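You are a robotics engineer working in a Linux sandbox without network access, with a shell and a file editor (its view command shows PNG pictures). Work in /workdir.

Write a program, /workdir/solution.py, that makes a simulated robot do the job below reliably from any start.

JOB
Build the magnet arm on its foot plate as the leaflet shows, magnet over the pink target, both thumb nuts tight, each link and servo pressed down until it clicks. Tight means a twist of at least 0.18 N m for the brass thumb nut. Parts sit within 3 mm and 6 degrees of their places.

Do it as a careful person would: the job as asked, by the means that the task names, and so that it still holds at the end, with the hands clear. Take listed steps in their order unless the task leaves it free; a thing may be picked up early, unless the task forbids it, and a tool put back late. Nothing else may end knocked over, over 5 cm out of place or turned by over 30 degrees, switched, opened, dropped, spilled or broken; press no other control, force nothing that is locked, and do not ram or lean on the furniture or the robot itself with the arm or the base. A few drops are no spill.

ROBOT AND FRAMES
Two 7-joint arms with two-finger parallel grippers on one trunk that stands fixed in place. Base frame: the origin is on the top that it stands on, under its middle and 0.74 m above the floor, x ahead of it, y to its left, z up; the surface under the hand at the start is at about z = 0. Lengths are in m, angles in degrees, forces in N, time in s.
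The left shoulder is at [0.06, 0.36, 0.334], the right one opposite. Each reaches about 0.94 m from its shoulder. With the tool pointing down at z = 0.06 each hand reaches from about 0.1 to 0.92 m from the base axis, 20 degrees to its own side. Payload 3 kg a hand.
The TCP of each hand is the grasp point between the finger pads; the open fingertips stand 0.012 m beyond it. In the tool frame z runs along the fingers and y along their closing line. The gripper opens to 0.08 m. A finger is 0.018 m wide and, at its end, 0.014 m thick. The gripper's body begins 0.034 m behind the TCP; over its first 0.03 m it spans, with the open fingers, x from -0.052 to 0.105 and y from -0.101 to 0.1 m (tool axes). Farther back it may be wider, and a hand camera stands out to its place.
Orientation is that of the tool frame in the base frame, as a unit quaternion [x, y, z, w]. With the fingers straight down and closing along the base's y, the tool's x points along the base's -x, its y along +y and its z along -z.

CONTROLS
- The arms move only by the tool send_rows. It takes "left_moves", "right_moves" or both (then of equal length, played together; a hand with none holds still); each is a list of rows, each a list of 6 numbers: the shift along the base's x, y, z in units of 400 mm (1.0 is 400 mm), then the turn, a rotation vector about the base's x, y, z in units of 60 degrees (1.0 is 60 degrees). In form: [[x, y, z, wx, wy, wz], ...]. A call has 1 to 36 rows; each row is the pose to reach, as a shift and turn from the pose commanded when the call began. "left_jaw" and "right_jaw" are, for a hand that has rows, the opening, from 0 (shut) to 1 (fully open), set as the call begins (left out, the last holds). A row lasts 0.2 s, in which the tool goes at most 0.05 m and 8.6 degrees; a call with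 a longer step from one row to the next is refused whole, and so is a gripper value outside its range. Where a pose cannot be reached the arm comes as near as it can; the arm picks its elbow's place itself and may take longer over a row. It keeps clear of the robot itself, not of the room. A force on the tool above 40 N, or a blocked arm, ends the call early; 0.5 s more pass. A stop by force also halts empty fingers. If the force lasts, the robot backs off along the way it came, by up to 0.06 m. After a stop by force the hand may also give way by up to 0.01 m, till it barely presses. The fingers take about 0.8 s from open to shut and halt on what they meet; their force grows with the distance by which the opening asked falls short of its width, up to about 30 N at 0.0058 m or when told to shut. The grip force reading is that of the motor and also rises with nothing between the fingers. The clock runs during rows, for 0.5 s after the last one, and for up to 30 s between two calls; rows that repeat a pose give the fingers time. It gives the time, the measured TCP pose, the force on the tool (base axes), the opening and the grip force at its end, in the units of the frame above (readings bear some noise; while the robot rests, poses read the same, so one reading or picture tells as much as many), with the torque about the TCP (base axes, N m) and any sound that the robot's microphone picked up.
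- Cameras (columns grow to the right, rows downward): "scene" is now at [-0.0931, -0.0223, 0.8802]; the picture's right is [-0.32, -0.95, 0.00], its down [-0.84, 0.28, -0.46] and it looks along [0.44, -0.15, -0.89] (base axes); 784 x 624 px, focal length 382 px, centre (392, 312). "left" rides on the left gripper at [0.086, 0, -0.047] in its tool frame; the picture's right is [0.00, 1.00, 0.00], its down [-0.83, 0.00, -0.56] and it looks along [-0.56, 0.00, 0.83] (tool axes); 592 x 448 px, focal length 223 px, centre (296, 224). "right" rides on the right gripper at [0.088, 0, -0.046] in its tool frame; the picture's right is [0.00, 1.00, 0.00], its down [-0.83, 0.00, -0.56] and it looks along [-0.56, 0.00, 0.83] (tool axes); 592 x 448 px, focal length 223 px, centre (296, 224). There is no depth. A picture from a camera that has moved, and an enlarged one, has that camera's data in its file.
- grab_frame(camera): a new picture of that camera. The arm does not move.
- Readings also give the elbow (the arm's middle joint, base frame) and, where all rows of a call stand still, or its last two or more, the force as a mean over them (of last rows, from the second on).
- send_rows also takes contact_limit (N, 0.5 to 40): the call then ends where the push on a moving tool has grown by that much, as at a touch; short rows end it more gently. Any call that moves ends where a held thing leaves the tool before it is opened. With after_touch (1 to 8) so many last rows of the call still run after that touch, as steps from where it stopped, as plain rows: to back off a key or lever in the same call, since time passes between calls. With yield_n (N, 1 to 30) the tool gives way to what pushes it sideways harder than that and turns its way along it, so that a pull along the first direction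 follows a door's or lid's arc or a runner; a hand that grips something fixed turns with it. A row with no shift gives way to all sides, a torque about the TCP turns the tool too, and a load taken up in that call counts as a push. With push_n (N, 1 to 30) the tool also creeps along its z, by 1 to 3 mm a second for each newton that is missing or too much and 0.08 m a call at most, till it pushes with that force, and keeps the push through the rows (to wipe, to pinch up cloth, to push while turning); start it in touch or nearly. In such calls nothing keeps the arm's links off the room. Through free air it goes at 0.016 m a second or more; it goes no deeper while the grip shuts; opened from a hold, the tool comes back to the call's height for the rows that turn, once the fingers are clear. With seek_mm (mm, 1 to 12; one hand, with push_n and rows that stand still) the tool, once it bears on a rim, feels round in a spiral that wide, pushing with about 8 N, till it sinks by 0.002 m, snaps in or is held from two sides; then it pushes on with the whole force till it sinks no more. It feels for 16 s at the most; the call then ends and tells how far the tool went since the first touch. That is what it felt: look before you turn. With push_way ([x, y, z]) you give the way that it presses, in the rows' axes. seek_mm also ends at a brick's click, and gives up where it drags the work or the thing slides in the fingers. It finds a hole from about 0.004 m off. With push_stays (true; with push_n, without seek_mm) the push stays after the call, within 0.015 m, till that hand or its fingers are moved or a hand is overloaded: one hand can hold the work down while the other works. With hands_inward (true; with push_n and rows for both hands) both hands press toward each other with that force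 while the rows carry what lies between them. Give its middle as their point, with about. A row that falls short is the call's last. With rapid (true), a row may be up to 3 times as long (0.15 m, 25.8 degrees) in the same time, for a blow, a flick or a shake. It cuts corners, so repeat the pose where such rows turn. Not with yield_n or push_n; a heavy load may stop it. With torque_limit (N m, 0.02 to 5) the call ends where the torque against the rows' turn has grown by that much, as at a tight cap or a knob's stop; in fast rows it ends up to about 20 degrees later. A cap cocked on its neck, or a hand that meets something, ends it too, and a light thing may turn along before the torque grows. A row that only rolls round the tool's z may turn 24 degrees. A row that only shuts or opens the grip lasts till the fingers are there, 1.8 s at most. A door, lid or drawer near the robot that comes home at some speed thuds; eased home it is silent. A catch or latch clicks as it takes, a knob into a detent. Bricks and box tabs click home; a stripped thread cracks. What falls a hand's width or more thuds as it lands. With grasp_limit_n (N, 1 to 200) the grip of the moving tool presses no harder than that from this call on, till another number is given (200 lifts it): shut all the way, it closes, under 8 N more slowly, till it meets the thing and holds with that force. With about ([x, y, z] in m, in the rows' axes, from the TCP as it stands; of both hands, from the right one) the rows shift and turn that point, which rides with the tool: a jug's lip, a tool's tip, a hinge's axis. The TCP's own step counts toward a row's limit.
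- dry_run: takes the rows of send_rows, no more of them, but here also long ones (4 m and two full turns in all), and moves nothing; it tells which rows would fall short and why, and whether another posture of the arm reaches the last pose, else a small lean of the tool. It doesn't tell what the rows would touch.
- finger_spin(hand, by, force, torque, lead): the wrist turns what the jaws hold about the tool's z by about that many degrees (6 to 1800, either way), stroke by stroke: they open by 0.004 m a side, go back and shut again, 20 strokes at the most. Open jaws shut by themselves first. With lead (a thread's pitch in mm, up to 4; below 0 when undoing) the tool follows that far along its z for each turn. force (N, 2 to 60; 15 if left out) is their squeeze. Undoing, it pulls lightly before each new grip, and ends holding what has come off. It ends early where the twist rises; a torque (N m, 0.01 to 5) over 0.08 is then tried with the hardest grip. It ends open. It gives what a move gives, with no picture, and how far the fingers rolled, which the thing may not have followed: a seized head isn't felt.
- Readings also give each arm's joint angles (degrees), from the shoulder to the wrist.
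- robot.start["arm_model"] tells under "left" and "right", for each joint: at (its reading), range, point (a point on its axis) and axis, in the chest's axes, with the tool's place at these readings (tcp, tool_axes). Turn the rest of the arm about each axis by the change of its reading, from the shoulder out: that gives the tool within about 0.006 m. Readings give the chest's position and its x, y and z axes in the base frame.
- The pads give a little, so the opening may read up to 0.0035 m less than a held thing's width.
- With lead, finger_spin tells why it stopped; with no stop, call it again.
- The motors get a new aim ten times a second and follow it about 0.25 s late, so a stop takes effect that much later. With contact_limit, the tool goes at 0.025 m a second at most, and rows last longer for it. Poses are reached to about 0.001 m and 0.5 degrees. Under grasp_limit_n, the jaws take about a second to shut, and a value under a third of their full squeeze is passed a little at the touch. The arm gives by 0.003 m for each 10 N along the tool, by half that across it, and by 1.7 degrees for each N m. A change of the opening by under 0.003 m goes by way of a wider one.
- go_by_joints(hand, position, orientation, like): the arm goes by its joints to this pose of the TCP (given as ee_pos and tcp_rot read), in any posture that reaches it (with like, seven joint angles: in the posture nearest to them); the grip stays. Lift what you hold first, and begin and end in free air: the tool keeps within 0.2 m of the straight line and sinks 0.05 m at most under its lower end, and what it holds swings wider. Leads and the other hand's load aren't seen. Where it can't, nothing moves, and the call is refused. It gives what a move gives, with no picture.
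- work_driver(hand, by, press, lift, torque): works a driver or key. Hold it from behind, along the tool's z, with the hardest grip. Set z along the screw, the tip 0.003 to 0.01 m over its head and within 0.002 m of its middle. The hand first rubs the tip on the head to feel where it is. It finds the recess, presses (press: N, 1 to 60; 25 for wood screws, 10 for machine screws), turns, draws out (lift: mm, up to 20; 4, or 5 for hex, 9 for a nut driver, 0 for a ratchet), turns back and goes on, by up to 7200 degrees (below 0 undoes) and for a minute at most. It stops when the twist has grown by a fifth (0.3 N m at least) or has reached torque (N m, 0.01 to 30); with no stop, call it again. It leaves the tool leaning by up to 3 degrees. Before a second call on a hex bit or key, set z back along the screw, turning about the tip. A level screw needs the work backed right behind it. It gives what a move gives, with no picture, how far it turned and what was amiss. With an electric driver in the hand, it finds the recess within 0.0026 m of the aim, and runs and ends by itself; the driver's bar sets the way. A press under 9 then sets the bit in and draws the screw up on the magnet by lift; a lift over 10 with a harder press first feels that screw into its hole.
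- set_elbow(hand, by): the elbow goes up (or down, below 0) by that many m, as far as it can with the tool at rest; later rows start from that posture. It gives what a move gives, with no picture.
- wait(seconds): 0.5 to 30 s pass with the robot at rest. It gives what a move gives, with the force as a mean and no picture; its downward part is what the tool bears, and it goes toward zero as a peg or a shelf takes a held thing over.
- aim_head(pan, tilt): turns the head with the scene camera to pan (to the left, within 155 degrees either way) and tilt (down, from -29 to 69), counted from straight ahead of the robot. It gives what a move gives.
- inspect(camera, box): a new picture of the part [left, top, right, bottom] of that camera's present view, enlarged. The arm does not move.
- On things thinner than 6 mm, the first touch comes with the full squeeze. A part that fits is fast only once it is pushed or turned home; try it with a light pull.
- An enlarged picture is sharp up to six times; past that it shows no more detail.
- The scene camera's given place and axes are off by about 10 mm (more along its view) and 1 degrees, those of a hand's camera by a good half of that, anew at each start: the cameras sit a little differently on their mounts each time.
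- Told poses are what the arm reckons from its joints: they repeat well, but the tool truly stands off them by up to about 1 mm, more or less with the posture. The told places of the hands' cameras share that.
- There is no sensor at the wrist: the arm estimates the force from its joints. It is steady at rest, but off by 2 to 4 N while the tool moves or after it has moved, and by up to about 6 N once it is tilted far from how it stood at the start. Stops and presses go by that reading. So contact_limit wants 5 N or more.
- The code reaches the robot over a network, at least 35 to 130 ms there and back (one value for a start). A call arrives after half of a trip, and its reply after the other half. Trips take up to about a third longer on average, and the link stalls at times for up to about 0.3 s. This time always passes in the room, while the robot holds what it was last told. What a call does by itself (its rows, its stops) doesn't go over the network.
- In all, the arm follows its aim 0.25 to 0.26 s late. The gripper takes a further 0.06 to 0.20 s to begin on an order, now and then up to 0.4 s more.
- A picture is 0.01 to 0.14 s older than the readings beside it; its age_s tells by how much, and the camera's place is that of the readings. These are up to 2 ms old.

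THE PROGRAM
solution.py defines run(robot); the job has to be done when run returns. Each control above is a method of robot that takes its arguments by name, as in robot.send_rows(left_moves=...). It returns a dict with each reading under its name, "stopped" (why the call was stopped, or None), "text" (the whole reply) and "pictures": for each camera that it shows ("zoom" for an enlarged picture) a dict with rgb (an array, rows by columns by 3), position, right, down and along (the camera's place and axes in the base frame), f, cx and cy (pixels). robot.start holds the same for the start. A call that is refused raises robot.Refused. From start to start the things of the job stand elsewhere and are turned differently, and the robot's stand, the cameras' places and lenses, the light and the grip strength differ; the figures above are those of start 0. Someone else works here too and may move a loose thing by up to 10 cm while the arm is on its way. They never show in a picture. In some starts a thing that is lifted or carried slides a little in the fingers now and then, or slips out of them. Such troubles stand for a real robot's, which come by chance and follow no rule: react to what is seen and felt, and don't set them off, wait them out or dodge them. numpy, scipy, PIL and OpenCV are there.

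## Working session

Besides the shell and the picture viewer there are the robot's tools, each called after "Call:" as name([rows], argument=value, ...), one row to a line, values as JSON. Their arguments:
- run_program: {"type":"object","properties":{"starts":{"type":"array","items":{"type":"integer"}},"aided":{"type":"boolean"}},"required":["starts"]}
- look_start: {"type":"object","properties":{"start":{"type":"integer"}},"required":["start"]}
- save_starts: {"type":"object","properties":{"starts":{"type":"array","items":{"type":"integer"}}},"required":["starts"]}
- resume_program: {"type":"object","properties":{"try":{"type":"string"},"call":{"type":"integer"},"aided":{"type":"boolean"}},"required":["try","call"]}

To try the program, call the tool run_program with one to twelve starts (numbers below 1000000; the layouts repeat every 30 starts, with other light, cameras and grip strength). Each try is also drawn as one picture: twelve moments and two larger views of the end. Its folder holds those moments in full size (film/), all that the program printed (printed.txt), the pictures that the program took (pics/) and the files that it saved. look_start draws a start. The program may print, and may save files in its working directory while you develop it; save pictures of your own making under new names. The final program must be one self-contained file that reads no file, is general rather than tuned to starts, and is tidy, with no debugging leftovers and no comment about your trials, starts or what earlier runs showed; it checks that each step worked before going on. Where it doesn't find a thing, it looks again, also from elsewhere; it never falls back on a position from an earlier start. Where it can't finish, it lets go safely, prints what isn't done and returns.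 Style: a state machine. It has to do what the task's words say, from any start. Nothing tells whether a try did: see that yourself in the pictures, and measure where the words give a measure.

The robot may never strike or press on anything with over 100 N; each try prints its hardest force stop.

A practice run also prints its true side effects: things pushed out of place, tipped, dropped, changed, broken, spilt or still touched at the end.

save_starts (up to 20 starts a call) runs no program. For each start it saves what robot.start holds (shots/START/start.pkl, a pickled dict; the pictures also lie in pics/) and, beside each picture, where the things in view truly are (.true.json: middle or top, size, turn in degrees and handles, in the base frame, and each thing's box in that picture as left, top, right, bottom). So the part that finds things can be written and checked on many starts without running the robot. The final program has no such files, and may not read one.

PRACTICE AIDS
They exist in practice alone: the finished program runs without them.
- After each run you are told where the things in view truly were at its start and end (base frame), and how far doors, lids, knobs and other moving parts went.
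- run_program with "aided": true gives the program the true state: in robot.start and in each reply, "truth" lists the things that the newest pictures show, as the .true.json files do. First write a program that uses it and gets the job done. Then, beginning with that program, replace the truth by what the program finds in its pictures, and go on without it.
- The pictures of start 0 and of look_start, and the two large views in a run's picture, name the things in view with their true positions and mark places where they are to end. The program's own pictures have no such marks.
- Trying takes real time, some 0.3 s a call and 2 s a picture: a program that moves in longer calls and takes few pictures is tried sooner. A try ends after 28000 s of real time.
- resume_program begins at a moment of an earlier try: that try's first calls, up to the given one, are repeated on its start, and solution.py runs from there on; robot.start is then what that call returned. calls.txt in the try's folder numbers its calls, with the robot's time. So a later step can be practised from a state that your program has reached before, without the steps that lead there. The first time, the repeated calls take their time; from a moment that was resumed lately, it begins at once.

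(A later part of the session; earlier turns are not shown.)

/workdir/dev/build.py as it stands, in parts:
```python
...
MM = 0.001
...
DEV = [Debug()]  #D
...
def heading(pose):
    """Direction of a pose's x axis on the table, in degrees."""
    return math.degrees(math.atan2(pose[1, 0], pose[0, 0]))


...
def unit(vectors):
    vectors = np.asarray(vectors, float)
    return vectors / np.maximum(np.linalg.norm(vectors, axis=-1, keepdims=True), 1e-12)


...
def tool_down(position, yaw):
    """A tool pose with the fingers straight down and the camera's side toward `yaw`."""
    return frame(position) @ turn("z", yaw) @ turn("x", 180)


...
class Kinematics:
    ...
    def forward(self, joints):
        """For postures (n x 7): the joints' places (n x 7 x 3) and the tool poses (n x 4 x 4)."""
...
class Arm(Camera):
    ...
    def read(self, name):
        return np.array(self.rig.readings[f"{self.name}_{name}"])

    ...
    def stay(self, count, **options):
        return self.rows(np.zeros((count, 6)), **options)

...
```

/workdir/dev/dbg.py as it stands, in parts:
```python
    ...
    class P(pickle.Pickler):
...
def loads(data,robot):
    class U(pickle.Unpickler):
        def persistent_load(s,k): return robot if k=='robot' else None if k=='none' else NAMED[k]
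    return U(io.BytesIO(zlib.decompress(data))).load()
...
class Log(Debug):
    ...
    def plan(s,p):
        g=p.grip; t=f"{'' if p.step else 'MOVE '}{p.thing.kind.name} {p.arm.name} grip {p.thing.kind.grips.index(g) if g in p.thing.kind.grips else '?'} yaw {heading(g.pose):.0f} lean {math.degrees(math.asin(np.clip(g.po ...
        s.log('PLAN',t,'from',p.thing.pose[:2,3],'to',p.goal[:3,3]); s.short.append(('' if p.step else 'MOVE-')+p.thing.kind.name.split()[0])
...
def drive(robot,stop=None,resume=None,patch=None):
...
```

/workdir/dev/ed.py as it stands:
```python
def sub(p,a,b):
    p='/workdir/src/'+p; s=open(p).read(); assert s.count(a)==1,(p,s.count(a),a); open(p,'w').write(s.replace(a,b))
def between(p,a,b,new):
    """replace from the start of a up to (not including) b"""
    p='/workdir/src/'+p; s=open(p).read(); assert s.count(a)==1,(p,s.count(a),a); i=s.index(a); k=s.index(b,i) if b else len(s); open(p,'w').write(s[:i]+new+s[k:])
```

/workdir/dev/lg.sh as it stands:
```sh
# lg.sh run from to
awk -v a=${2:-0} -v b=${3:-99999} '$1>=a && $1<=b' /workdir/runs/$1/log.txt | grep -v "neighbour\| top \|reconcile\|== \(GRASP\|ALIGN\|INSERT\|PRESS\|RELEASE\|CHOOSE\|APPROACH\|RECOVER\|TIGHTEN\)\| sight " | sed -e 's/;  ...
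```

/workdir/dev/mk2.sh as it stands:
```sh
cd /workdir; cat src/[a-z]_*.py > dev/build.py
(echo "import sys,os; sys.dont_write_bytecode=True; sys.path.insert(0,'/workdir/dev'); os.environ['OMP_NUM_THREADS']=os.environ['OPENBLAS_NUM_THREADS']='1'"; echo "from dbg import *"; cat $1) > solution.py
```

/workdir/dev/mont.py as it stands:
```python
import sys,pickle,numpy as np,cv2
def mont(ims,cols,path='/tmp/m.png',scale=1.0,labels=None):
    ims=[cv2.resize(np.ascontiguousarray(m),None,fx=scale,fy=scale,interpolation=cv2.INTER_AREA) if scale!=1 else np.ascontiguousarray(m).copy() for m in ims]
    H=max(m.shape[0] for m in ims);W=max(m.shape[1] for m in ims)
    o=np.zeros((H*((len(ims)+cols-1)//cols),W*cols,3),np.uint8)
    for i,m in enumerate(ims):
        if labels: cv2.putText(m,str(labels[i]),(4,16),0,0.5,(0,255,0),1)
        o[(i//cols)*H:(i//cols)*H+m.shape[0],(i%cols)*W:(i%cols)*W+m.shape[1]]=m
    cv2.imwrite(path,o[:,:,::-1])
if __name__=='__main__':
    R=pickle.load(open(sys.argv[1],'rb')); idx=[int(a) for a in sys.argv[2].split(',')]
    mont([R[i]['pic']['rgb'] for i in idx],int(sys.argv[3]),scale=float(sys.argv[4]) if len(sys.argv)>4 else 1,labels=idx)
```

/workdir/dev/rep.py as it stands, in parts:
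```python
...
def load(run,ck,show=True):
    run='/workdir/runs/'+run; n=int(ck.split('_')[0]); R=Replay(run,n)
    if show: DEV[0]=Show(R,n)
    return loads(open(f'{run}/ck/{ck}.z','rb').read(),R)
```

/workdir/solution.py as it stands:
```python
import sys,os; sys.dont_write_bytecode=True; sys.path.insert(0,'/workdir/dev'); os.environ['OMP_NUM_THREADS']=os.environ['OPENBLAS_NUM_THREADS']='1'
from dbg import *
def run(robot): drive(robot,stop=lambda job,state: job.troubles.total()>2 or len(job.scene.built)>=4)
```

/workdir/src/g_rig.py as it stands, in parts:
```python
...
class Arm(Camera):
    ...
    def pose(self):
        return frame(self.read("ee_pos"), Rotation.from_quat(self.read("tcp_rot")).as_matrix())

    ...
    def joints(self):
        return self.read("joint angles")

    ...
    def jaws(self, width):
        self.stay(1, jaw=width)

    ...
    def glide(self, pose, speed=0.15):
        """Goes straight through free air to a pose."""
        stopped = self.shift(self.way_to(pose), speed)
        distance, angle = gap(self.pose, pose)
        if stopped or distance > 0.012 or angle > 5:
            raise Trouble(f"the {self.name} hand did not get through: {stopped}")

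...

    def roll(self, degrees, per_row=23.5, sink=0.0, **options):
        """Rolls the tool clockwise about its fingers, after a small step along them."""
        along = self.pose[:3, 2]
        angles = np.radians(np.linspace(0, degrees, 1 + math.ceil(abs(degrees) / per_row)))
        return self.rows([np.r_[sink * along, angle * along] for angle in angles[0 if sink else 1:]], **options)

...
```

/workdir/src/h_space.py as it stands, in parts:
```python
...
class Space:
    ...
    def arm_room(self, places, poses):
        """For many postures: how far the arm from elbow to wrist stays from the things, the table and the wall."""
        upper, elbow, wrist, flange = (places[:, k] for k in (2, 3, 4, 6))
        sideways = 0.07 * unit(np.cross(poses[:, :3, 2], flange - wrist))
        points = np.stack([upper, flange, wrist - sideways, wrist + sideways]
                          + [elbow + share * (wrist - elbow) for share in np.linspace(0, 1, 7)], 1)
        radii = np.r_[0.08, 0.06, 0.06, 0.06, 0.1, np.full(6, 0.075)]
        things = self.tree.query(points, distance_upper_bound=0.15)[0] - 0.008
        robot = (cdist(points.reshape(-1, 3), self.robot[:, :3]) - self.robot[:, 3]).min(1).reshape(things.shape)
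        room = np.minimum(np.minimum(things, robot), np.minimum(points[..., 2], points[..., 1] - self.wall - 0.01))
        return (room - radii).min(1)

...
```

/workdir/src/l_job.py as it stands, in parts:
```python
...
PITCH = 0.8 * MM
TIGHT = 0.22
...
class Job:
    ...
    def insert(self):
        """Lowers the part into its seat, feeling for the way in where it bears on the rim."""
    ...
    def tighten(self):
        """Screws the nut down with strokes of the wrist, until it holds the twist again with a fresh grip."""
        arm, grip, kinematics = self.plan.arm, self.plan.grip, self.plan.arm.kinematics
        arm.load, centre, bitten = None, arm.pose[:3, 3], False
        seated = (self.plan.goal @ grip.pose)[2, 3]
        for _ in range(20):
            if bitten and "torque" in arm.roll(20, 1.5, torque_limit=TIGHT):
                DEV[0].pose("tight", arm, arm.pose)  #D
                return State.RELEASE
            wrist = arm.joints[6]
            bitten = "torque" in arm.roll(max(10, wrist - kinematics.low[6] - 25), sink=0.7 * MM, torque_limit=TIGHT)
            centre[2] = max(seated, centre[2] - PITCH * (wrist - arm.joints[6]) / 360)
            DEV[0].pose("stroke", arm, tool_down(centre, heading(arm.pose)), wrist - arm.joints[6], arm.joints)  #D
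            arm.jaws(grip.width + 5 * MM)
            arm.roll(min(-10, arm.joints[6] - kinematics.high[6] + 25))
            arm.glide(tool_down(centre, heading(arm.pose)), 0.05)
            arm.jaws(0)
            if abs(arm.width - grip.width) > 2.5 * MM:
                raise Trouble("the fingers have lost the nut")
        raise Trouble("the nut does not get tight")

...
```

View /workdir/runs/021_start4/film.png

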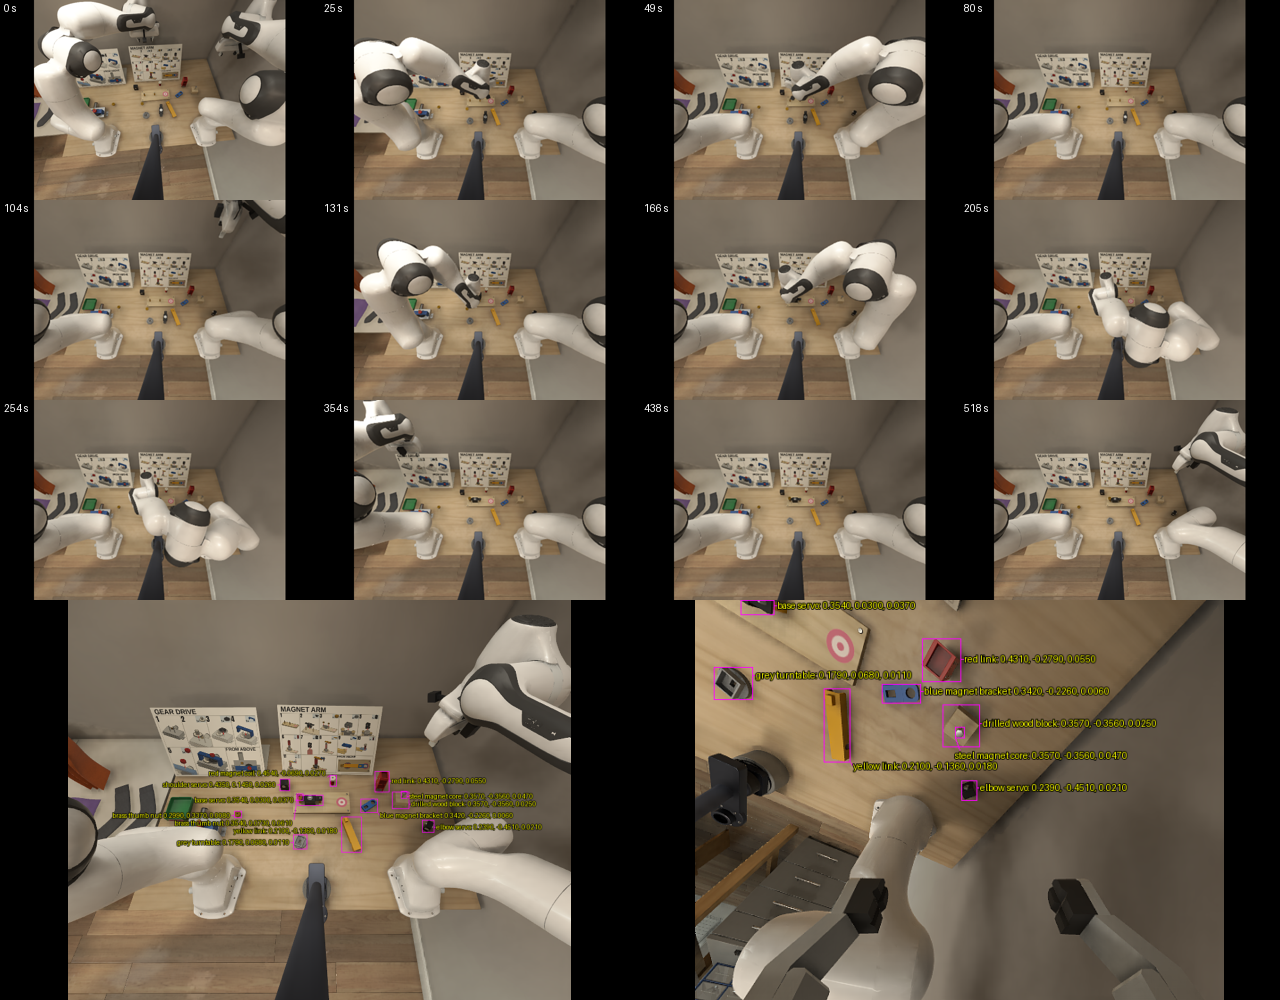

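```bash
cd /workdir/dev; export OMP_NUM_THREADS=1 OPENBLAS_NUM_THREADS=1; grep landmarks ../runs/021_start4/log.txt; python -B - <<'E'
from rep import *
j=load('021_start4','223_SEARCH',False); R=j.rig.robot
k=j.rig.arms[1].kinematics
for n in (292,295,366):
    r=R.rec[n][3]; P,T=k.forward(np.array(r['right_joint angles'])); print(n,r['right_elbow'],r['right_ft_force'],r['right_wrist_torque']); print(P[0].round(3).tolist()); print(r['text'][-400:] if n==295 else '')
print(k.forward(np.array([16,-73,-13,162,-13,91,-198]))[0].round(3))
for a in j.rig.arms: print(a.kinematics.axis.round(2).tolist(),a.kinematics.low,a.kinematics.high)
E
tail -5 ../runs/021_start4/printed.txt; ls ../runs/021_start4/film | tail -4
```

```text
8 10s landmarks [[[0.502,0.474],-90],[[0.516,-0.042],-91]] -0.576
36 62s landmarks [[[0.496,0.46],-90],[[0.51,-0.052],-92]] -0.586
292 [0.0102, -0.4539, 0.6431] [0.9, 0.6, -0.3] [0.09, -0.1, -0.02]
[[0.06, -0.36, 0.334], [0.06, -0.36, 0.334], [-0.065, -0.452, 0.609], [0.01, -0.454, 0.643], [0.394, -0.394, 0.586], [0.394, -0.394, 0.586], [0.48, -0.375, 0.48]]

295 [-0.0981, -0.481, 0.593] [-0.2, -0.6, -1.7] [0.03, -0.15, 0.0]
[[0.06, -0.36, 0.334], [0.06, -0.36, 0.334], [-0.156, -0.473, 0.535], [-0.098, -0.481, 0.593], [0.287, -0.406, 0.602], [0.287, -0.406, 0.602], [0.371, -0.379, 0.495]]
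, -196.9]
right_elbow: [-0.0981, -0.481, 0.593]
the right forearm leant on something, up to 50 N
chest position: [-0.0001, 0.0, 0.3341]
chest axes: [[1.0, -0.0001, -0.0001], [0.0001, 1.0, -0.0005], [0.0001, 0.0005, 1.0]]
head pan, tilt: [-0.1, 62.1]
hardest press of base, trunk or arm so far: 33 N
stops so far: 1
stopped (right hand): the arm was blocked; the commanded pose is now the measured one
366 [-0.0979, -0.4809, 0.593] [0.5, 0.1, -1.3] [0.0, -0.04, 0.11]
[[0.06, -0.36, 0.334], [0.06, -0.36, 0.334], [-0.156, -0.473, 0.535], [-0.098, -0.481, 0.593], [0.287, -0.406, 0.601], [0.287, -0.406, 0.601], [0.372, -0.378, 0.495]]

[[[ 0.06 -0.36  0.33]
  [ 0.06 -0.36  0.33]
  [-0.23 -0.44  0.43]
  [-0.2  -0.46  0.5 ]
  [ 0.18 -0.39  0.59]
  [ 0.18 -0.39  0.59]
  [ 0.26 -0.38  0.48]]]
[[0.0, 0.0, -1.0], [0.39, 0.92, 0.0], [-0.4, 0.17, -0.9], [0.51, 0.86, -0.06], [-0.79, 0.49, 0.36], [0.53, 0.85, 0.0], [-0.0, 0.0, 1.0]] [-164.  -99. -164.    6. -164.  -33. -209.] [164.  99. 164. 174. 164. 179. 119.]
[[0.0, 0.0, 1.0], [0.35, 0.94, 0.0], [-0.47, 0.18, 0.87], [0.35, 0.94, -0.0], [0.85, -0.32, -0.41], [0.35, 0.94, -0.0], [-0.0, -0.0, -1.0]] [-164.  -99. -164.    6. -164.  -33. -209.] [164.  99. 164. 174. 164. 179. 119.]
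base brass [221 the nut does not get tight] [295 the right arm was stopped: stopped (right hand): the arm was blocked; the commanded pose is now the measured one] [366 the right arm was stopped: stopped (right hand): the arm was blocked; the commanded pose is now the measured one] | built 1 t 518 calls 366 cpu 52 mem 230
08_254s.png
09_354s.png
10_438s.png
11_518s.png
```

```bash
cd /workdir; cat > /tmp/e.py <<'E'
import sys; sys.path.insert(0,'/workdir/dev')
from ed import *
between('h_space.py','''        upper, elbow, wrist, flange = (places[:, k] for k in (2, 3, 4, 6))''','''        things = self.tree.query(points''','''        shoulder, upper, elbow, wrist, flange = (places[:, k] for k in (0, 2, 3, 4, 6))
        elbow_axis = unit(np.cross(elbow - shoulder, wrist - elbow))
        wrist_axis = unit(np.cross(poses[:, :3, 2], flange - wrist))
        balls = [(upper, 0.08), (flange, 0.06)] + [(elbow + share * (wrist - elbow), 0.072) for share in np.arange(7) / 6]
        for side in (-1, 1):
            balls += [(elbow + 0.055 * side * elbow_axis, 0.068), (wrist + 0.07 * side * wrist_axis, 0.06),
                      (0.7 * wrist + 0.3 * elbow + 0.06 * side * wrist_axis, 0.04)]
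        points, radii = np.stack([centre for centre, _ in balls], 1), np.array([radius for _, radius in balls])
''')
sub('h_space.py','points[..., 1] - self.wall - 0.01))','points[..., 1] - self.wall - 0.015))')
sub('g_rig.py','''    def roll(self, degrees''','''    def wrist_room(self):
        """How far the wrist can freely roll clockwise and anticlockwise, in degrees."""
        kinematics, wrist = self.kinematics, self.joints[6]
        room = np.array([kinematics.high[6] - wrist, wrist - kinematics.low[6]]) - 45
        return room if kinematics.axis[6] @ kinematics.tool[:3, 2] > 0 else room[::-1]

    def roll(self, degrees''')
sub('l_job.py','''        arm, grip, kinematics = self.plan.arm, self.plan.grip, self.plan.arm.kinematics
''','''        arm, grip = self.plan.arm, self.plan.grip
''')
between('l_job.py','''            wrist = arm.joints[6]
''','''            arm.glide(tool_down(centre, heading(arm.pose)), 0.05)''','''            room = arm.wrist_room()[0]
            bitten = "torque" in arm.roll(max(10, room), sink=0.7 * MM, torque_limit=TIGHT)
            centre[2] = max(seated, centre[2] - PITCH * (room - arm.wrist_room()[0]) / 360)
            DEV[0].pose("stroke", arm, tool_down(centre, heading(arm.pose)), room - arm.wrist_room()[0], arm.joints)  #D
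            arm.jaws(grip.width + 5 * MM)
            arm.roll(-max(10, arm.wrist_room()[1]))
''')
E
python /tmp/e.py; cat > dev/r2.py <<'E'
def run(robot): drive(robot,stop=lambda job,state: job.troubles.total()>0 or len(job.scene.built)>=3,resume='/workdir/runs/021_start4/ck/121_TIGHTEN.z')
E
sh dev/mk2.sh dev/r2.py; ls runs/021_start4/ck | tr '\n' ' '; sed -n 119,123p runs/021_start4/calls.txt
```

```text
0_SURVEY.z 10_CALIBRATE.z 110_GRASP.z 114_ALIGN.z 116_INSERT.z 121_TIGHTEN.z 19_CALIBRATE.z 221_RECOVER.z 223_SEARCH.z 295_RECOVER.z 295_SEARCH.z 366_RECOVER.z 36_SEARCH.z 67_APPROACH.z 67_CHOOSE.z 78_GRASP.z 82_ALIGN.z 84_INSERT.z 94_PRESS.z 95_RELEASE.z 98_APPROACH.z 98_CHOOSE.z 119 168.7 s inspect
120 169.7 s send_rows
121 171.4 s send_rows
122 173.5 s send_rows
123 175.1 s send_rows
```

Call:
resume_program(try="021_start4", call=121, aided=true)

```text
start 4: the program ran to its end; ended at 266 s after 59 calls; force stops 0; side effects: none; picture: runs/022_start4/film.png
truly, at the start (base frame, m): base servo middle [0.201, -0.054, 0.024], turned 175.0 degrees; red magnet coil middle [0.454, -0.069, 0.027], turned 119.0 degrees; steel magnet core middle [0.357, -0.356, 0.047], turned 85.0 degrees; brass thumb nut middle [0.299, 0.337, 0.008], turned -76.0 degrees; brass thumb nut middle [0.282, 0.097, 0.008], turned -160.0 degrees; grey turntable middle [0.179, 0.068, 0.011], turned -21.0 degrees; shoulder servo middle [0.435, 0.145, 0.026], turned -92.0 degrees; red link middle [0.431, -0.279, 0.055], turned -5.0 degrees; yellow link middle [0.21, -0.136, 0.018], turned 18.0 degrees; blue magnet bracket middle [0.342, -0.226, 0.006], turned -57.0 degrees; magnet arm leaflet middle [0.602, -0.051, 0.133], turned -92.0 degrees; drilled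 wood block middle [0.357, -0.356, 0.025], turned -95.0 degrees
truly, at the end (base frame, m): base servo middle [0.354, 0.03, 0.037], turned -90.0 degrees; red magnet coil middle [0.454, -0.069, 0.027], turned 119.0 degrees; steel magnet core middle [0.357, -0.356, 0.047], turned 85.0 degrees; brass thumb nut middle [0.299, 0.337, 0.008], turned -76.0 degrees; brass thumb nut middle [0.354, 0.073, 0.057], turned 76.0 degrees; grey turntable middle [0.179, 0.068, 0.011], turned -21.0 degrees; shoulder servo middle [0.435, 0.145, 0.026], turned -92.0 degrees; red link middle [0.431, -0.279, 0.055], turned -5.0 degrees; elbow servo middle [0.239, -0.451, 0.021], turned 147.0 degrees; yellow link middle [0.21, -0.136, 0.018], turned 18.0 degrees; blue magnet bracket middle [0.342, -0.226, 0.006], turned -57.0 degrees; magnet arm leaflet middle [0.602, -0.051, 0.133], turned -92.0 degrees; red thumb nut middle [0.224, 0.441, 0.081], turned -90.0 degrees; blue bridge middle [0.224, 0.46, 0.052], turned -90.0 degrees; drilled wood block middle [0.357, -0.356, 0.025], turned -95.0 degrees; gear drive leaflet middle [0.593, 0.45, 0.133], turned -90.0 degrees
 | built 2 t 266 calls 180 cpu 2 mem 134
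```

```bash
cd /workdir/dev; sh lg.sh 022_start4 0 400 230
```

```text
122 173s stroke off [0.7,-0.8,-0.295] 0.6deg F [-1.1,-2.7,-0.6] T [0.1,-0.11,-0.01] w 24.6 92.2 [76.5,24.5,-18.8,131.8,19.,25.8,59.]
127 182s stroke off [0.3,-0.4,0.212] 0.1deg F [-0.6,0.3,-1.6] T [0.,-0.18,-0.04] w 25.1 183 [73.7,24.1,-16.2,131.8,15.,25.8,48.]
132 189s stroke off [-0.9,-0.4,-0.08] 0.5deg F [-3.,-3.1,1.5] T [0.15,-0.16,0.05] w 25.1 184 [73.,24.,-15.4,132.1,13.6,25.2,47.6]
137 199s stroke off [0.2,-0.5,0.033] 0.5deg F [-1.,0.3,-0.2] T [0.12,-0.21,0.03] w 25.1 186 [73.1,24.1,-15.6,131.9,13.9,25.4,47.7]
142 207s stroke off [0.4,-0.4,-0.355] 0.3deg F [2.1,-2.4,-0.7] T [0.01,-0.15,-0.09] w 25.1 186 [72.1,24.1,-14.7,131.8,13.2,25.4,48.1]
147 216s stroke off [0.,-0.5,-0.242] 0.4deg F [-0.1,0.6,-2.1] T [0.06,0.1,-0.05] w 24.8 186 [71.8,24.1,-14.4,131.9,14.6,25.2,47.4]
152 224s stroke off [0.4,-0.4,-0.332] 0.7deg F [-0.8,-0.7,0.5] T [0.06,-0.07,0.05] w 24.8 185 [70.5,24.2,-13.3,131.4,12.2,26.2,48.3]
157 233s stroke off [0.3,-0.6,-0.921] 0.6deg F [-1.2,-4.4,0.2] T [0.13,-0.16,-0.04] w 24.6 185 [70.1,24.2,-12.9,131.8,14.,25.1,46.5]
162 241s stroke off [0.3,-0.4,-0.814] 0.1deg F [-2.3,-5.1,-0.2] T [0.06,-0.25,0.03] w 24.6 183 [68.8,24.1,-11.7,131.8,11.4,25.,47.5]
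167 249s stroke off [-0.6,-0.6,-0.307] 0.4deg F [-2.,-4.1,0.5] T [-0.14,-0.09,-0.02] w 24.6 183 [69.9,24.2,-12.6,131.7,12.5,25.4,46.2]
172 258s send_rows {torque_limit: 0.22} row 10 (right hand): the torque grew by the amount asked; the commanded pose is now the measured one
172 258s stroke off [-0.1,-0.4,0.042] 0.3deg F [0.7,-0.8,-1.1] T [0.18,0.01,-0.06] w 24.6 157 [62.5,23.7,-6.,132.,5.1,24.7,21.4]
177 264s send_rows {torque_limit: 0.22} row 5 (right hand): the torque grew by the amount asked; the commanded pose is now the measured one
177 264s tight off [0.,0.,0.] 0.0deg F [-0.2,0.5,-1.3] T [-0.06,-0.15,-0.06] w 24.6
180 266s fit right nut 0.82 n328 x9.4 tilt 0.3 err [-0.412,0.145,0.577] yaw 13.9 moved [0.2,0.2,0.8,5.4,2.4,-0.]
```

```bash
cd /workdir; sed -n '1,2p;174,178p' runs/022_start4/calls.txt; cat > dev/r2.py <<'E'
def run(robot):
    job=loads(open('/workdir/runs/021_start4/ck/121_TIGHTEN.z','rb').read(),robot); job.rig.readings=robot.start; a=job.plan.arm; a.load=None
    T=lambda:float(a.read('wrist_torque')[2]); out=[T()]
    for k in range(6): a.roll(3,1.5); out.append(T())
    a.stay(10); out.append(T()); a.jaws(.031); out.append(T()); a.stay(5); out.append(T()); print('cw',out)
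    a.jaws(0); out=[T()]; a.roll(12,1.5); out.append(T()); a.jaws(.031); out.append(T()); print('once',out, a.read('gripper_force'))
    a.jaws(0); out=[T()]
    for k in range(12): a.roll(-2,1); out.append(T())
    print('ccw',out)
E
sh dev/mk2.sh dev/r2.py
```

```text
1 1.2 s send_rows
2 2.4 s send_rows
174 260.6 s send_rows
175 261.4 s send_rows
176 262.3 s send_rows
177 264.1 s send_rows
178 265.1 s send_rows
```

Call:
resume_program(try="022_start4", call=176, aided=true)

```text
start 4: the program ran to its end; ended at 290 s after 25 calls; force stops 0; side effects: arm nut is still touched; picture: runs/023_start4/film.png
truly, at the start (base frame, m): base servo middle [0.201, -0.054, 0.024], turned 175.0 degrees; red magnet coil middle [0.454, -0.069, 0.027], turned 119.0 degrees; steel magnet core middle [0.357, -0.356, 0.047], turned 85.0 degrees; brass thumb nut middle [0.299, 0.337, 0.008], turned -76.0 degrees; brass thumb nut middle [0.282, 0.097, 0.008], turned -160.0 degrees; grey turntable middle [0.179, 0.068, 0.011], turned -21.0 degrees; shoulder servo middle [0.435, 0.145, 0.026], turned -92.0 degrees; red link middle [0.431, -0.279, 0.055], turned -5.0 degrees; yellow link middle [0.21, -0.136, 0.018], turned 18.0 degrees; blue magnet bracket middle [0.342, -0.226, 0.006], turned -57.0 degrees; magnet arm leaflet middle [0.602, -0.051, 0.133], turned -92.0 degrees; drilled wood block middle [0.357, -0.356, 0.025], turned -95.0 degrees
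truly, at the end (base frame, m): base servo middle [0.354, 0.03, 0.037], turned -90.0 degrees; red magnet coil middle [0.454, -0.069, 0.027], turned 119.0 degrees; steel magnet core middle [0.357, -0.356, 0.047], turned 85.0 degrees; brass thumb nut middle [0.299, 0.337, 0.008], turned -76.0 degrees; brass thumb nut middle [0.354, 0.073, 0.057], turned 72.0 degrees; grey turntable middle [0.179, 0.068, 0.011], turned -21.0 degrees; shoulder servo middle [0.435, 0.145, 0.026], turned -92.0 degrees; red link middle [0.431, -0.279, 0.055], turned -5.0 degrees; elbow servo middle [0.239, -0.451, 0.021], turned 147.0 degrees; yellow link middle [0.21, -0.136, 0.018], turned 18.0 degrees; blue magnet bracket middle [0.342, -0.226, 0.006], turned -57.0 degrees; magnet arm leaflet middle [0.602, -0.051, 0.133], turned -92.0 degrees; red thumb nut middle [0.224, 0.441, 0.081], turned -90.0 degrees; black output gear middle [0.224, 0.441, 0.048], turned -90.0 degrees; blue bridge middle [0.224, 0.46, 0.052], turned -90.0 degrees; stripped brown gear middle [0.224, 0.479, 0.047], turned -90.0 degrees
cw [-0.02, 0.13, 0.28, 0.43, 0.49, 0.48, 0.59, 0.15, 0.13, 0.12]
once [0.06, 0.26, 0.03] 0.0
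ccw [-0.05, -0.06, -0.08, -0.02, -0.02, -0.02, -0.12, -0.21, -0.28, -0.32, -0.41, -0.33, -0.28]
```

```bash
cd /workdir; cat > dev/r1.py <<'E'
def run(robot): drive(robot,stop=lambda job,state: job.troubles.total()>3)
E
sh dev/mk2.sh dev/r1.py; free -m | head -2; df -h /workdir | tail -1
```

```text
               total        used        free      shared  buff/cache   available
Mem:            3984         350        3612          13         244        3634
/dev/vda        252G  2.5G   79G   4% /
```

Call:
run_program(starts=[30,31,32,35,36,38,40,41,46], aided=true)

```text
start 30: the program ran to its end; ended at 865 s after 606 calls; force stops 0; side effects: none; picture: runs/024_start30/film.png
truly, at the start (base frame, m): base servo middle [0.303, -0.005, 0.024], turned -155.0 degrees; red magnet coil middle [0.402, 0.169, 0.027], turned -78.0 degrees; steel magnet core middle [0.319, -0.598, 0.047], turned 117.0 degrees; brass thumb nut middle [0.458, -0.259, 0.008], turned -107.0 degrees; brass thumb nut middle [0.2, 0.061, 0.008], turned -145.0 degrees; grey turntable middle [0.439, -0.006, 0.011], turned -75.0 degrees; shoulder servo middle [0.2, -0.079, 0.026], turned 124.0 degrees; red link middle [0.429, -0.339, 0.055], turned -128.0 degrees; elbow servo middle [0.203, -0.52, 0.021], turned 157.0 degrees; yellow link middle [0.238, -0.32, 0.018], turned -70.0 degrees; blue magnet bracket middle [0.355, -0.458, 0.006], turned -76.0 degrees; drilled wood block middle [0.319, -0.598, 0.025], turned -63.0 degrees; magnet arm leaflet middle [0.596, -0.276, 0.133], turned -89.0 degrees; gear drive leaflet middle [0.593, 0.25, 0.133], turned -90.0 degrees
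truly, at the end (base frame, m): base servo middle [0.354, -0.17, 0.037], turned -90.0 degrees; red magnet coil middle [0.354, -0.309, 0.227], turned 15.0 degrees; steel magnet core middle [0.355, -0.309, 0.222], turned -151.0 degrees; brass thumb nut middle [0.354, -0.213, 0.057], turned -41.0 degrees; brass thumb nut middle [0.354, -0.127, 0.057], turned 93.0 degrees; grey turntable middle [0.354, -0.171, 0.064], turned -90.0 degrees; shoulder servo middle [0.354, -0.171, 0.088], turned -90.0 degrees; red link middle [0.354, -0.171, 0.143], turned -90.0 degrees; elbow servo middle [0.354, -0.171, 0.207], turned -90.0 degrees; yellow link middle [0.354, -0.212, 0.225], turned -90.0 degrees; blue magnet bracket middle [0.354, -0.289, 0.237], turned -90.0 degrees
The magnet arm is built.
base brass MOVE-red brass [227 the brass thumb nut is not where it was] brass [257 the brass thumb nut does not find its way in] grey shoulder red elbow MOVE-yellow yellow blue red steel steel [587 the steel magnet core does not go all the way in] | built 11 t 865 calls 606 cpu 102 mem 219

start 31: the program ran to its end; ended at 152 s after 101 calls; force stops 0; side effects: arm elbow servo is still touched; picture: runs/024_start31/film.png
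truly, at the start (base frame, m): base servo middle [0.326, 0.236, 0.024], turned -16.0 degrees; red magnet coil middle [0.303, 0.356, 0.027], turned -148.0 degrees; steel magnet core middle [0.391, -0.334, 0.047], turned 110.0 degrees; brass thumb nut middle [0.202, -0.093, 0.008], turned 5.0 degrees; brass thumb nut middle [0.368, -0.236, 0.008], turned -162.0 degrees; grey turntable middle [0.233, 0.043, 0.011], turned 137.0 degrees; shoulder servo middle [0.136, 0.219, 0.026], turned -124.0 degrees; red link middle [0.185, -0.035, 0.055], turned -157.0 degrees; elbow servo middle [0.451, 0.031, 0.021], turned 93.0 degrees; yellow link middle [0.255, -0.205, 0.018], turned -101.0 degrees; blue magnet bracket middle [0.163, -0.239, 0.006], turned 103.0 degrees; magnet arm leaflet middle [0.598, -0.045, 0.133], turned -88.0 degrees; drilled wood block middle [0.391, -0.334, 0.025], turned -70.0 degrees; gear drive leaflet middle [0.593, 0.45, 0.133], turned -90.0 degrees
truly, at the end (base frame, m): base servo middle [0.326, 0.236, 0.024], turned -16.0 degrees; red magnet coil middle [0.303, 0.356, 0.027], turned -148.0 degrees; steel magnet core middle [0.391, -0.334, 0.047], turned 110.0 degrees; brass thumb nut middle [0.202, -0.093, 0.008], turned 5.0 degrees; brass thumb nut middle [0.368, -0.236, 0.008], turned -162.0 degrees; grey turntable middle [0.233, 0.043, 0.011], turned 137.0 degrees; shoulder servo middle [0.136, 0.219, 0.026], turned -124.0 degrees; red link middle [0.185, -0.035, 0.055], turned -157.0 degrees; elbow servo middle [0.511, -0.307, 0.152], turned -11.0 degrees; yellow link middle [0.255, -0.205, 0.018], turned -101.0 degrees; blue magnet bracket middle [0.163, -0.239, 0.006], turned 103.0 degrees; drilled wood block middle [0.391,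 -0.334, 0.025], turned -70.0 degrees; magnet arm leaflet middle [0.598, -0.045, 0.133], turned -88.0 degrees
MOVE-elbow [78 there is no clear way for the right arm] [78 there is no clear way for the right arm] [78 there is no clear way for the right arm] MOVE-elbow [101 there is no clear way for the right arm] | built 0 t 152 calls 101 cpu 40 mem 220

start 32: the program ran to its end; ended at 322 s after 220 calls; force stops 0; side effects: none; picture: runs/024_start32/film.png
truly, at the start (base frame, m): base servo middle [0.361, 0.178, 0.024], turned 109.0 degrees; red magnet coil middle [0.229, 0.292, 0.027], turned 76.0 degrees; steel magnet core middle [0.334, -0.369, 0.047], turned 101.0 degrees; brass thumb nut middle [0.263, 0.046, 0.008], turned 85.0 degrees; brass thumb nut middle [0.166, 0.04, 0.008], turned -12.0 degrees; grey turntable middle [0.33, 0.287, 0.011], turned 115.0 degrees; shoulder servo middle [0.239, 0.219, 0.026], turned -46.0 degrees; red link middle [0.249, -0.02, 0.055], turned 25.0 degrees; elbow servo middle [0.19, -0.303, 0.021], turned -114.0 degrees; yellow link middle [0.434, -0.079, 0.018], turned -82.0 degrees; blue magnet bracket middle [0.305, -0.211, 0.006], turned -8.0 degrees; magnet arm leaflet middle [0.61, -0.048, 0.133], turned -91.0 degrees; drilled wood block middle [0.334, -0.369, 0.025], turned -79.0 degrees; gear drive leaflet middle [0.593, 0.45, 0.133], turned -90.0 degrees
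truly, at the end (base frame, m): base servo middle [0.355, 0.029, 0.037], turned 90.0 degrees; red magnet coil middle [0.229, 0.292, 0.027], turned 76.0 degrees; steel magnet core middle [0.334, -0.369, 0.047], turned 101.0 degrees; brass thumb nut middle [0.354, 0.073, 0.057], turned 142.0 degrees; brass thumb nut middle [0.102, 0.055, 0.008], turned -11.0 degrees; grey turntable middle [0.33, 0.287, 0.011], turned 115.0 degrees; shoulder servo middle [0.239, 0.219, 0.026], turned -46.0 degrees; red link middle [0.249, -0.02, 0.055], turned 25.0 degrees; elbow servo middle [0.19, -0.303, 0.021], turned -114.0 degrees; yellow link middle [0.434, -0.079, 0.018], turned -82.0 degrees; blue magnet bracket middle [0.305, -0.211, 0.006], turned -8.0 degrees; magnet arm leaflet middle [0.61, -0.048, 0.133], turned -91.0 degrees; red thumb nut middle [0.224, 0.441, 0.081], turned -90.0 degrees; black output gear middle [0.224, 0.441, 0.048], turned -90.0 degrees; blue bridge middle [0.224, 0.46, 0.052], turned -90.0 degrees; gear drive leaflet middle [0.593, 0.45, 0.133], turned -90.0 degrees
base brass [109 the brass thumb nut is not where it was] MOVE-brass brass [220 no hand can bring the brass thumb nut to its seat] [220 no hand can bring the brass thumb nut to its seat] [220 no hand can bring the brass thumb nut to its seat] | built 2 t 322 calls 220 cpu 84 mem 218

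start 35: the program ran to its end; ended at 161 s after 110 calls; force stops 0; side effects: arm elbow servo is still touched; picture: runs/024_start35/film.png
truly, at the start (base frame, m): base servo middle [0.25, 0.196, 0.024], turned 179.0 degrees; red magnet coil middle [0.071, 0.207, 0.027], turned 175.0 degrees; steel magnet core middle [0.338, -0.409, 0.047], turned 96.0 degrees; brass thumb nut middle [0.393, 0.115, 0.008], turned -30.0 degrees; brass thumb nut middle [0.155, 0.052, 0.008], turned -72.0 degrees; grey turntable middle [0.359, 0.032, 0.011], turned 141.0 degrees; shoulder servo middle [0.274, 0.056, 0.026], turned 138.0 degrees; red link middle [0.399, -0.302, 0.055], turned 129.0 degrees; elbow servo middle [0.471, -0.078, 0.021], turned 90.0 degrees; yellow link middle [0.155, -0.183, 0.018], turned -29.0 degrees; blue magnet bracket middle [0.468, -0.507, 0.006], turned -122.0 degrees; magnet arm leaflet middle [0.609, -0.092, 0.133], turned -89.0 degrees; drilled wood block middle [0.338, -0.409, 0.025], turned -84.0 degrees; gear drive leaflet middle [0.593, 0.35, 0.133], turned -90.0 degrees
truly, at the end (base frame, m): base servo middle [0.25, 0.196, 0.024], turned 179.0 degrees; red magnet coil middle [0.071, 0.207, 0.027], turned 175.0 degrees; steel magnet core middle [0.338, -0.409, 0.047], turned 96.0 degrees; brass thumb nut middle [0.393, 0.115, 0.008], turned -30.0 degrees; brass thumb nut middle [0.155, 0.052, 0.008], turned -72.0 degrees; grey turntable middle [0.359, 0.032, 0.011], turned 141.0 degrees; shoulder servo middle [0.274, 0.056, 0.026], turned 138.0 degrees; red link middle [0.399, -0.302, 0.055], turned 129.0 degrees; elbow servo middle [0.486, -0.534, 0.214], turned 24.0 degrees; yellow link middle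 [0.155, -0.183, 0.018], turned -29.0 degrees; blue magnet bracket middle [0.468, -0.507, 0.006], turned -122.0 degrees; drilled wood block middle [0.338, -0.409, 0.025], turned -84.0 degrees
MOVE-elbow [81 there is no clear way for the right arm] [82 there is no clear way for the right arm] [83 there is no clear way for the right arm] MOVE-elbow [110 there is no clear way for the right arm] | built 0 t 161 calls 110 cpu 38 mem 220

start 36: the program ran to its end; ended at 628 s after 455 calls; force stops 0; side effects: arm bracket is still touched; picture: runs/024_start36/film.png
truly, at the start (base frame, m): base servo middle [0.234, -0.031, 0.024], turned 173.0 degrees; red magnet coil middle [0.201, 0.211, 0.027], turned 178.0 degrees; steel magnet core middle [0.352, -0.286, 0.047], turned 89.0 degrees; brass thumb nut middle [0.454, 0.079, 0.008], turned -87.0 degrees; brass thumb nut middle [0.259, -0.19, 0.008], turned -114.0 degrees; grey turntable middle [0.354, 0.164, 0.011], turned 27.0 degrees; shoulder servo middle [0.405, 0.268, 0.026], turned -132.0 degrees; elbow servo middle [0.279, -0.299, 0.021], turned -135.0 degrees; yellow link middle [0.452, -0.075, 0.018], turned 101.0 degrees; blue magnet bracket middle [0.082, -0.201, 0.006], turned -49.0 degrees; magnet arm leaflet middle [0.605, -0.004, 0.133], turned -88.0 degrees; drilled wood block middle [0.352, -0.286, 0.025], turned -91.0 degrees
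truly, at the end (base frame, m): base servo middle [0.354, 0.029, 0.037], turned 90.0 degrees; red magnet coil middle [0.201, 0.211, 0.027], turned 178.0 degrees; steel magnet core middle [0.352, -0.286, 0.047], turned 89.0 degrees; brass thumb nut middle [0.354, -0.013, 0.057], turned -180.0 degrees; brass thumb nut middle [0.354, 0.073, 0.057], turned -57.0 degrees; grey turntable middle [0.354, 0.029, 0.064], turned -90.0 degrees; shoulder servo middle [0.354, 0.029, 0.088], turned -90.0 degrees; red link middle [0.333, -0.052, 0.071], turned 104.0 degrees; elbow servo middle [0.301, -0.102, 0.098], turned -76.0 degrees; yellow link middle [0.298, -0.138, 0.072], turned -76.0 degrees; blue magnet bracket middle [0.354, -0.086, 0.296], turned -91.0 degrees; magnet arm leaflet middle [0.605, -0.004, 0.133], turned -88.0 degrees; drilled wood block middle [0.352, -0.286, 0.025], turned -91.0 degrees
base brass brass grey shoulder red elbow MOVE-yellow yellow [429 release check] blue [450 the yellow link is not to be made out] [452 the yellow link is not to be made out] [455 the yellow link is not to be made out] [455 the left hand cannot reach the goal with this grip] | built 8 t 627 calls 455 cpu 65 mem 216

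start 38: the program ran to its end; ended at 733 s after 513 calls; force stops 0; side effects: none; picture: runs/024_start38/film.png
truly, at the start (base frame, m): base servo middle [0.162, -0.043, 0.024], turned -122.0 degrees; red magnet coil middle [0.316, 0.316, 0.027], turned -8.0 degrees; steel magnet core middle [0.214, -0.3, 0.047], turned 64.0 degrees; brass thumb nut middle [0.228, 0.131, 0.008], turned 146.0 degrees; brass thumb nut middle [0.228, 0.206, 0.008], turned 152.0 degrees; grey turntable middle [0.384, 0.327, 0.011], turned -65.0 degrees; shoulder servo middle [0.174, 0.051, 0.026], turned 0.0 degrees; red link middle [0.389, -0.203, 0.055], turned -173.0 degrees; elbow servo middle [0.311, -0.199, 0.021], turned -180.0 degrees; yellow link middle [0.258, -0.052, 0.018], turned -89.0 degrees; blue magnet bracket middle [0.448, -0.147, 0.006], turned 79.0 degrees; magnet arm leaflet middle [0.609, -0.014, 0.133], turned -90.0 degrees; gear drive leaflet middle [0.593, 0.45, 0.133], turned -90.0 degrees; drilled wood block middle [0.214, -0.3, 0.025], turned -116.0 degrees
truly, at the end (base frame, m): base servo middle [0.354, 0.03, 0.037], turned 90.0 degrees; red magnet coil middle [0.353, -0.108, 0.227], turned -99.0 degrees; steel magnet core middle [0.353, -0.108, 0.222], turned 30.0 degrees; brass thumb nut middle [0.354, -0.013, 0.057], turned 29.0 degrees; brass thumb nut middle [0.354, 0.073, 0.057], turned 32.0 degrees; grey turntable middle [0.354, 0.029, 0.064], turned 90.0 degrees; shoulder servo middle [0.354, 0.029, 0.088], turned 90.0 degrees; red link middle [0.354, 0.029, 0.143], turned -90.0 degrees; elbow servo middle [0.354, 0.029, 0.207], turned 90.0 degrees; yellow link middle [0.354, -0.012, 0.225], turned -90.0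 degrees; blue magnet bracket middle [0.353, -0.089, 0.237], turned -91.0 degrees
The magnet arm is built.
base brass brass grey shoulder red elbow yellow blue [408 the blue magnet bracket is not where it was] blue red steel | built 11 t 733 calls 513 cpu 65 mem 222

start 40: the program ran to its end; ended at 713 s after 526 calls; force stops 0; side effects: none; picture: runs/024_start40/film.png
truly, at the start (base frame, m): base servo middle [0.137, -0.049, 0.024], turned 176.0 degrees; red magnet coil middle [0.169, 0.229, 0.027], turned -14.0 degrees; steel magnet core middle [0.222, -0.272, 0.047], turned 71.0 degrees; brass thumb nut middle [0.416, 0.372, 0.008], turned 57.0 degrees; brass thumb nut middle [0.43, 0.178, 0.008], turned -167.0 degrees; grey turntable middle [0.449, -0.072, 0.011], turned -153.0 degrees; shoulder servo middle [0.258, -0.056, 0.026], turned -60.0 degrees; red link middle [0.236, 0.026, 0.055], turned 41.0 degrees; elbow servo middle [0.338, -0.376, 0.021], turned -176.0 degrees; yellow link middle [0.198, -0.158, 0.018], turned 14.0 degrees; blue magnet bracket middle [0.346, -0.211, 0.006], turned 116.0 degrees; magnet arm leaflet middle [0.604, 0.003, 0.133], turned -91.0 degrees; drilled wood block middle [0.222, -0.272, 0.025], turned -109.0 degrees; gear drive leaflet middle [0.593, 0.45, 0.133], turned -90.0 degrees
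truly, at the end (base frame, m): base servo middle [0.355, 0.03, 0.037], turned -90.0 degrees; red magnet coil middle [0.169, 0.229, 0.027], turned -14.0 degrees; steel magnet core middle [0.222, -0.272, 0.047], turned 71.0 degrees; brass thumb nut middle [0.354, 0.073, 0.057], turned 77.0 degrees; grey turntable middle [0.355, 0.03, 0.064], turned 90.0 degrees; shoulder servo middle [0.355, 0.03, 0.088], turned 90.0 degrees; red link middle [0.355, -0.024, 0.116], turned -90.0 degrees; yellow link middle [0.355, -0.115, 0.103], turned -89.0 degrees; blue magnet bracket middle [0.355, -0.151, 0.035], turned -90.0 degrees; red thumb nut middle [0.224, 0.441, 0.081], turned -90.0 degrees; blue bridge middle [0.224, 0.46, 0.052], turned -90.0 degrees; green scrap tray middle [0.324, 0.588, 0.012], turned -90.0 degrees
base MOVE-red brass [133 the brass thumb nut slipped out of the left hand] brass brass grey [320 the grey turntable is not where it was] grey shoulder red elbow yellow [450 there is no room to grasp the yellow link] yellow blue [519 release check] red [526 the right hand cannot get to the red magnet coil this way] | built 9 t 713 calls 526 cpu 86 mem 222

start 41: the program ran to its end; ended at 471 s after 317 calls; force stops 0; side effects: arm shoulder servo is still touched; picture: runs/024_start41/film.png
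truly, at the start (base frame, m): base servo middle [0.152, 0.03, 0.024], turned 3.0 degrees; red magnet coil middle [0.31, 0.026, 0.027], turned 52.0 degrees; steel magnet core middle [0.328, -0.52, 0.047], turned 74.0 degrees; brass thumb nut middle [0.309, -0.039, 0.008], turned -55.0 degrees; brass thumb nut middle [0.26, -0.217, 0.008], turned 119.0 degrees; grey turntable middle [0.186, -0.142, 0.011], turned -17.0 degrees; shoulder servo middle [0.08, 0.124, 0.026], turned -121.0 degrees; red link middle [0.465, -0.59, 0.055], turned -76.0 degrees; elbow servo middle [0.432, -0.295, 0.021], turned -146.0 degrees; yellow link middle [0.254, -0.423, 0.018], turned 20.0 degrees; blue magnet bracket middle [0.395, -0.424, 0.006], turned -103.0 degrees; magnet arm leaflet middle [0.595, -0.221, 0.133], turned -97.0 degrees; drilled wood block middle [0.328, -0.52, 0.025], turned -106.0 degrees; gear drive leaflet middle [0.593, 0.25, 0.133], turned -90.0 degrees
truly, at the end (base frame, m): red magnet coil middle [0.31, 0.026, 0.027], turned 52.0 degrees; brass thumb nut middle [0.354, -0.213, 0.057], turned 177.0 degrees; grey turntable middle [0.354, -0.17, 0.064], turned 90.0 degrees; shoulder servo middle [0.08, 0.124, 0.026], turned -121.0 degrees; elbow servo middle [0.432, -0.295, 0.021], turned -146.0 degrees; yellow link middle [0.254, -0.423, 0.018], turned 20.0 degrees; blue magnet bracket middle [0.395, -0.424, 0.006], turned -103.0 degrees; black output gear middle [0.224, 0.241, 0.048], turned -90.0 degrees; red thumb nut middle [0.224, 0.241, 0.081], turned -90.0 degrees; blue bridge middle [0.224, 0.26, 0.052], turned -90.0 degrees; stripped brown gear middle [0.224, 0.279, 0.047], turned -90.0 degrees; new white gear middle [0.214, 0.4, 0.017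], turned 90.0 degrees; green scrap tray middle [0.324, 0.388, 0.012], turned -90.0 degrees
base brass brass grey shoulder [303 the shoulder servo is not to be made out in the hand] [309 the shoulder servo is not to be made out in the hand] [312 the shoulder servo is not to be made out in the hand] [317 the shoulder servo met something over the table] | built 4 t 471 calls 317 cpu 55 mem 222

start 46: the program ran to its end; ended at 525 s after 351 calls; force stops 0; side effects: none; picture: runs/024_start46/film.png
truly, at the start (base frame, m): base servo middle [0.383, 0.33, 0.024], turned 157.0 degrees; red magnet coil middle [0.226, 0.32, 0.027], turned 174.0 degrees; steel magnet core middle [0.156, -0.238, 0.047], turned 115.0 degrees; brass thumb nut middle [0.33, 0.256, 0.008], turned -102.0 degrees; brass thumb nut middle [0.456, 0.054, 0.008], turned 165.0 degrees; grey turntable middle [0.242, -0.006, 0.011], turned 112.0 degrees; shoulder servo middle [0.386, 0.169, 0.026], turned -3.0 degrees; red link middle [0.425, -0.248, 0.055], turned -52.0 degrees; elbow servo middle [0.417, -0.153, 0.021], turned -154.0 degrees; yellow link middle [0.226, 0.192, 0.018], turned 10.0 degrees; blue magnet bracket middle [0.269, -0.205, 0.006], turned -17.0 degrees; magnet arm leaflet middle [0.599, -0.012, 0.133], turned -93.0 degrees; gear drive leaflet middle [0.593, 0.45, 0.133], turned -90.0 degrees; drilled wood block middle [0.156, -0.238, 0.025], turned -65.0 degrees
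truly, at the end (base frame, m): base servo middle [0.354, 0.031, 0.037], turned -90.0 degrees; red magnet coil middle [0.226, 0.32, 0.027], turned 174.0 degrees; steel magnet core middle [0.156, -0.238, 0.047], turned 115.0 degrees; brass thumb nut middle [0.354, -0.013, 0.062], turned 165.0 degrees; brass thumb nut middle [0.354, 0.073, 0.057], turned -111.0 degrees; grey turntable middle [0.242, -0.006, 0.011], turned 112.0 degrees; shoulder servo middle [0.386, 0.169, 0.026], turned -3.0 degrees; red link middle [0.425, -0.248, 0.055], turned -52.0 degrees; elbow servo middle [0.417, -0.153, 0.021], turned -154.0 degrees; yellow link middle [0.226, 0.192, 0.018], turned 10.0 degrees; blue magnet bracket middle [0.269, -0.205, 0.006], turned -17.0 degrees; drilled wood block middle [0.156, -0.238, 0.025], turned -65.0 degrees
base brass brass [218 the brass thumb nut does not find its way in] [231 the brass thumb nut does not find its way in] [232 the brass thumb nut slipped out of the right hand] [351 the brass thumb nut is not to be found] | built 2 t 525 calls 351 cpu 48 mem 220
```

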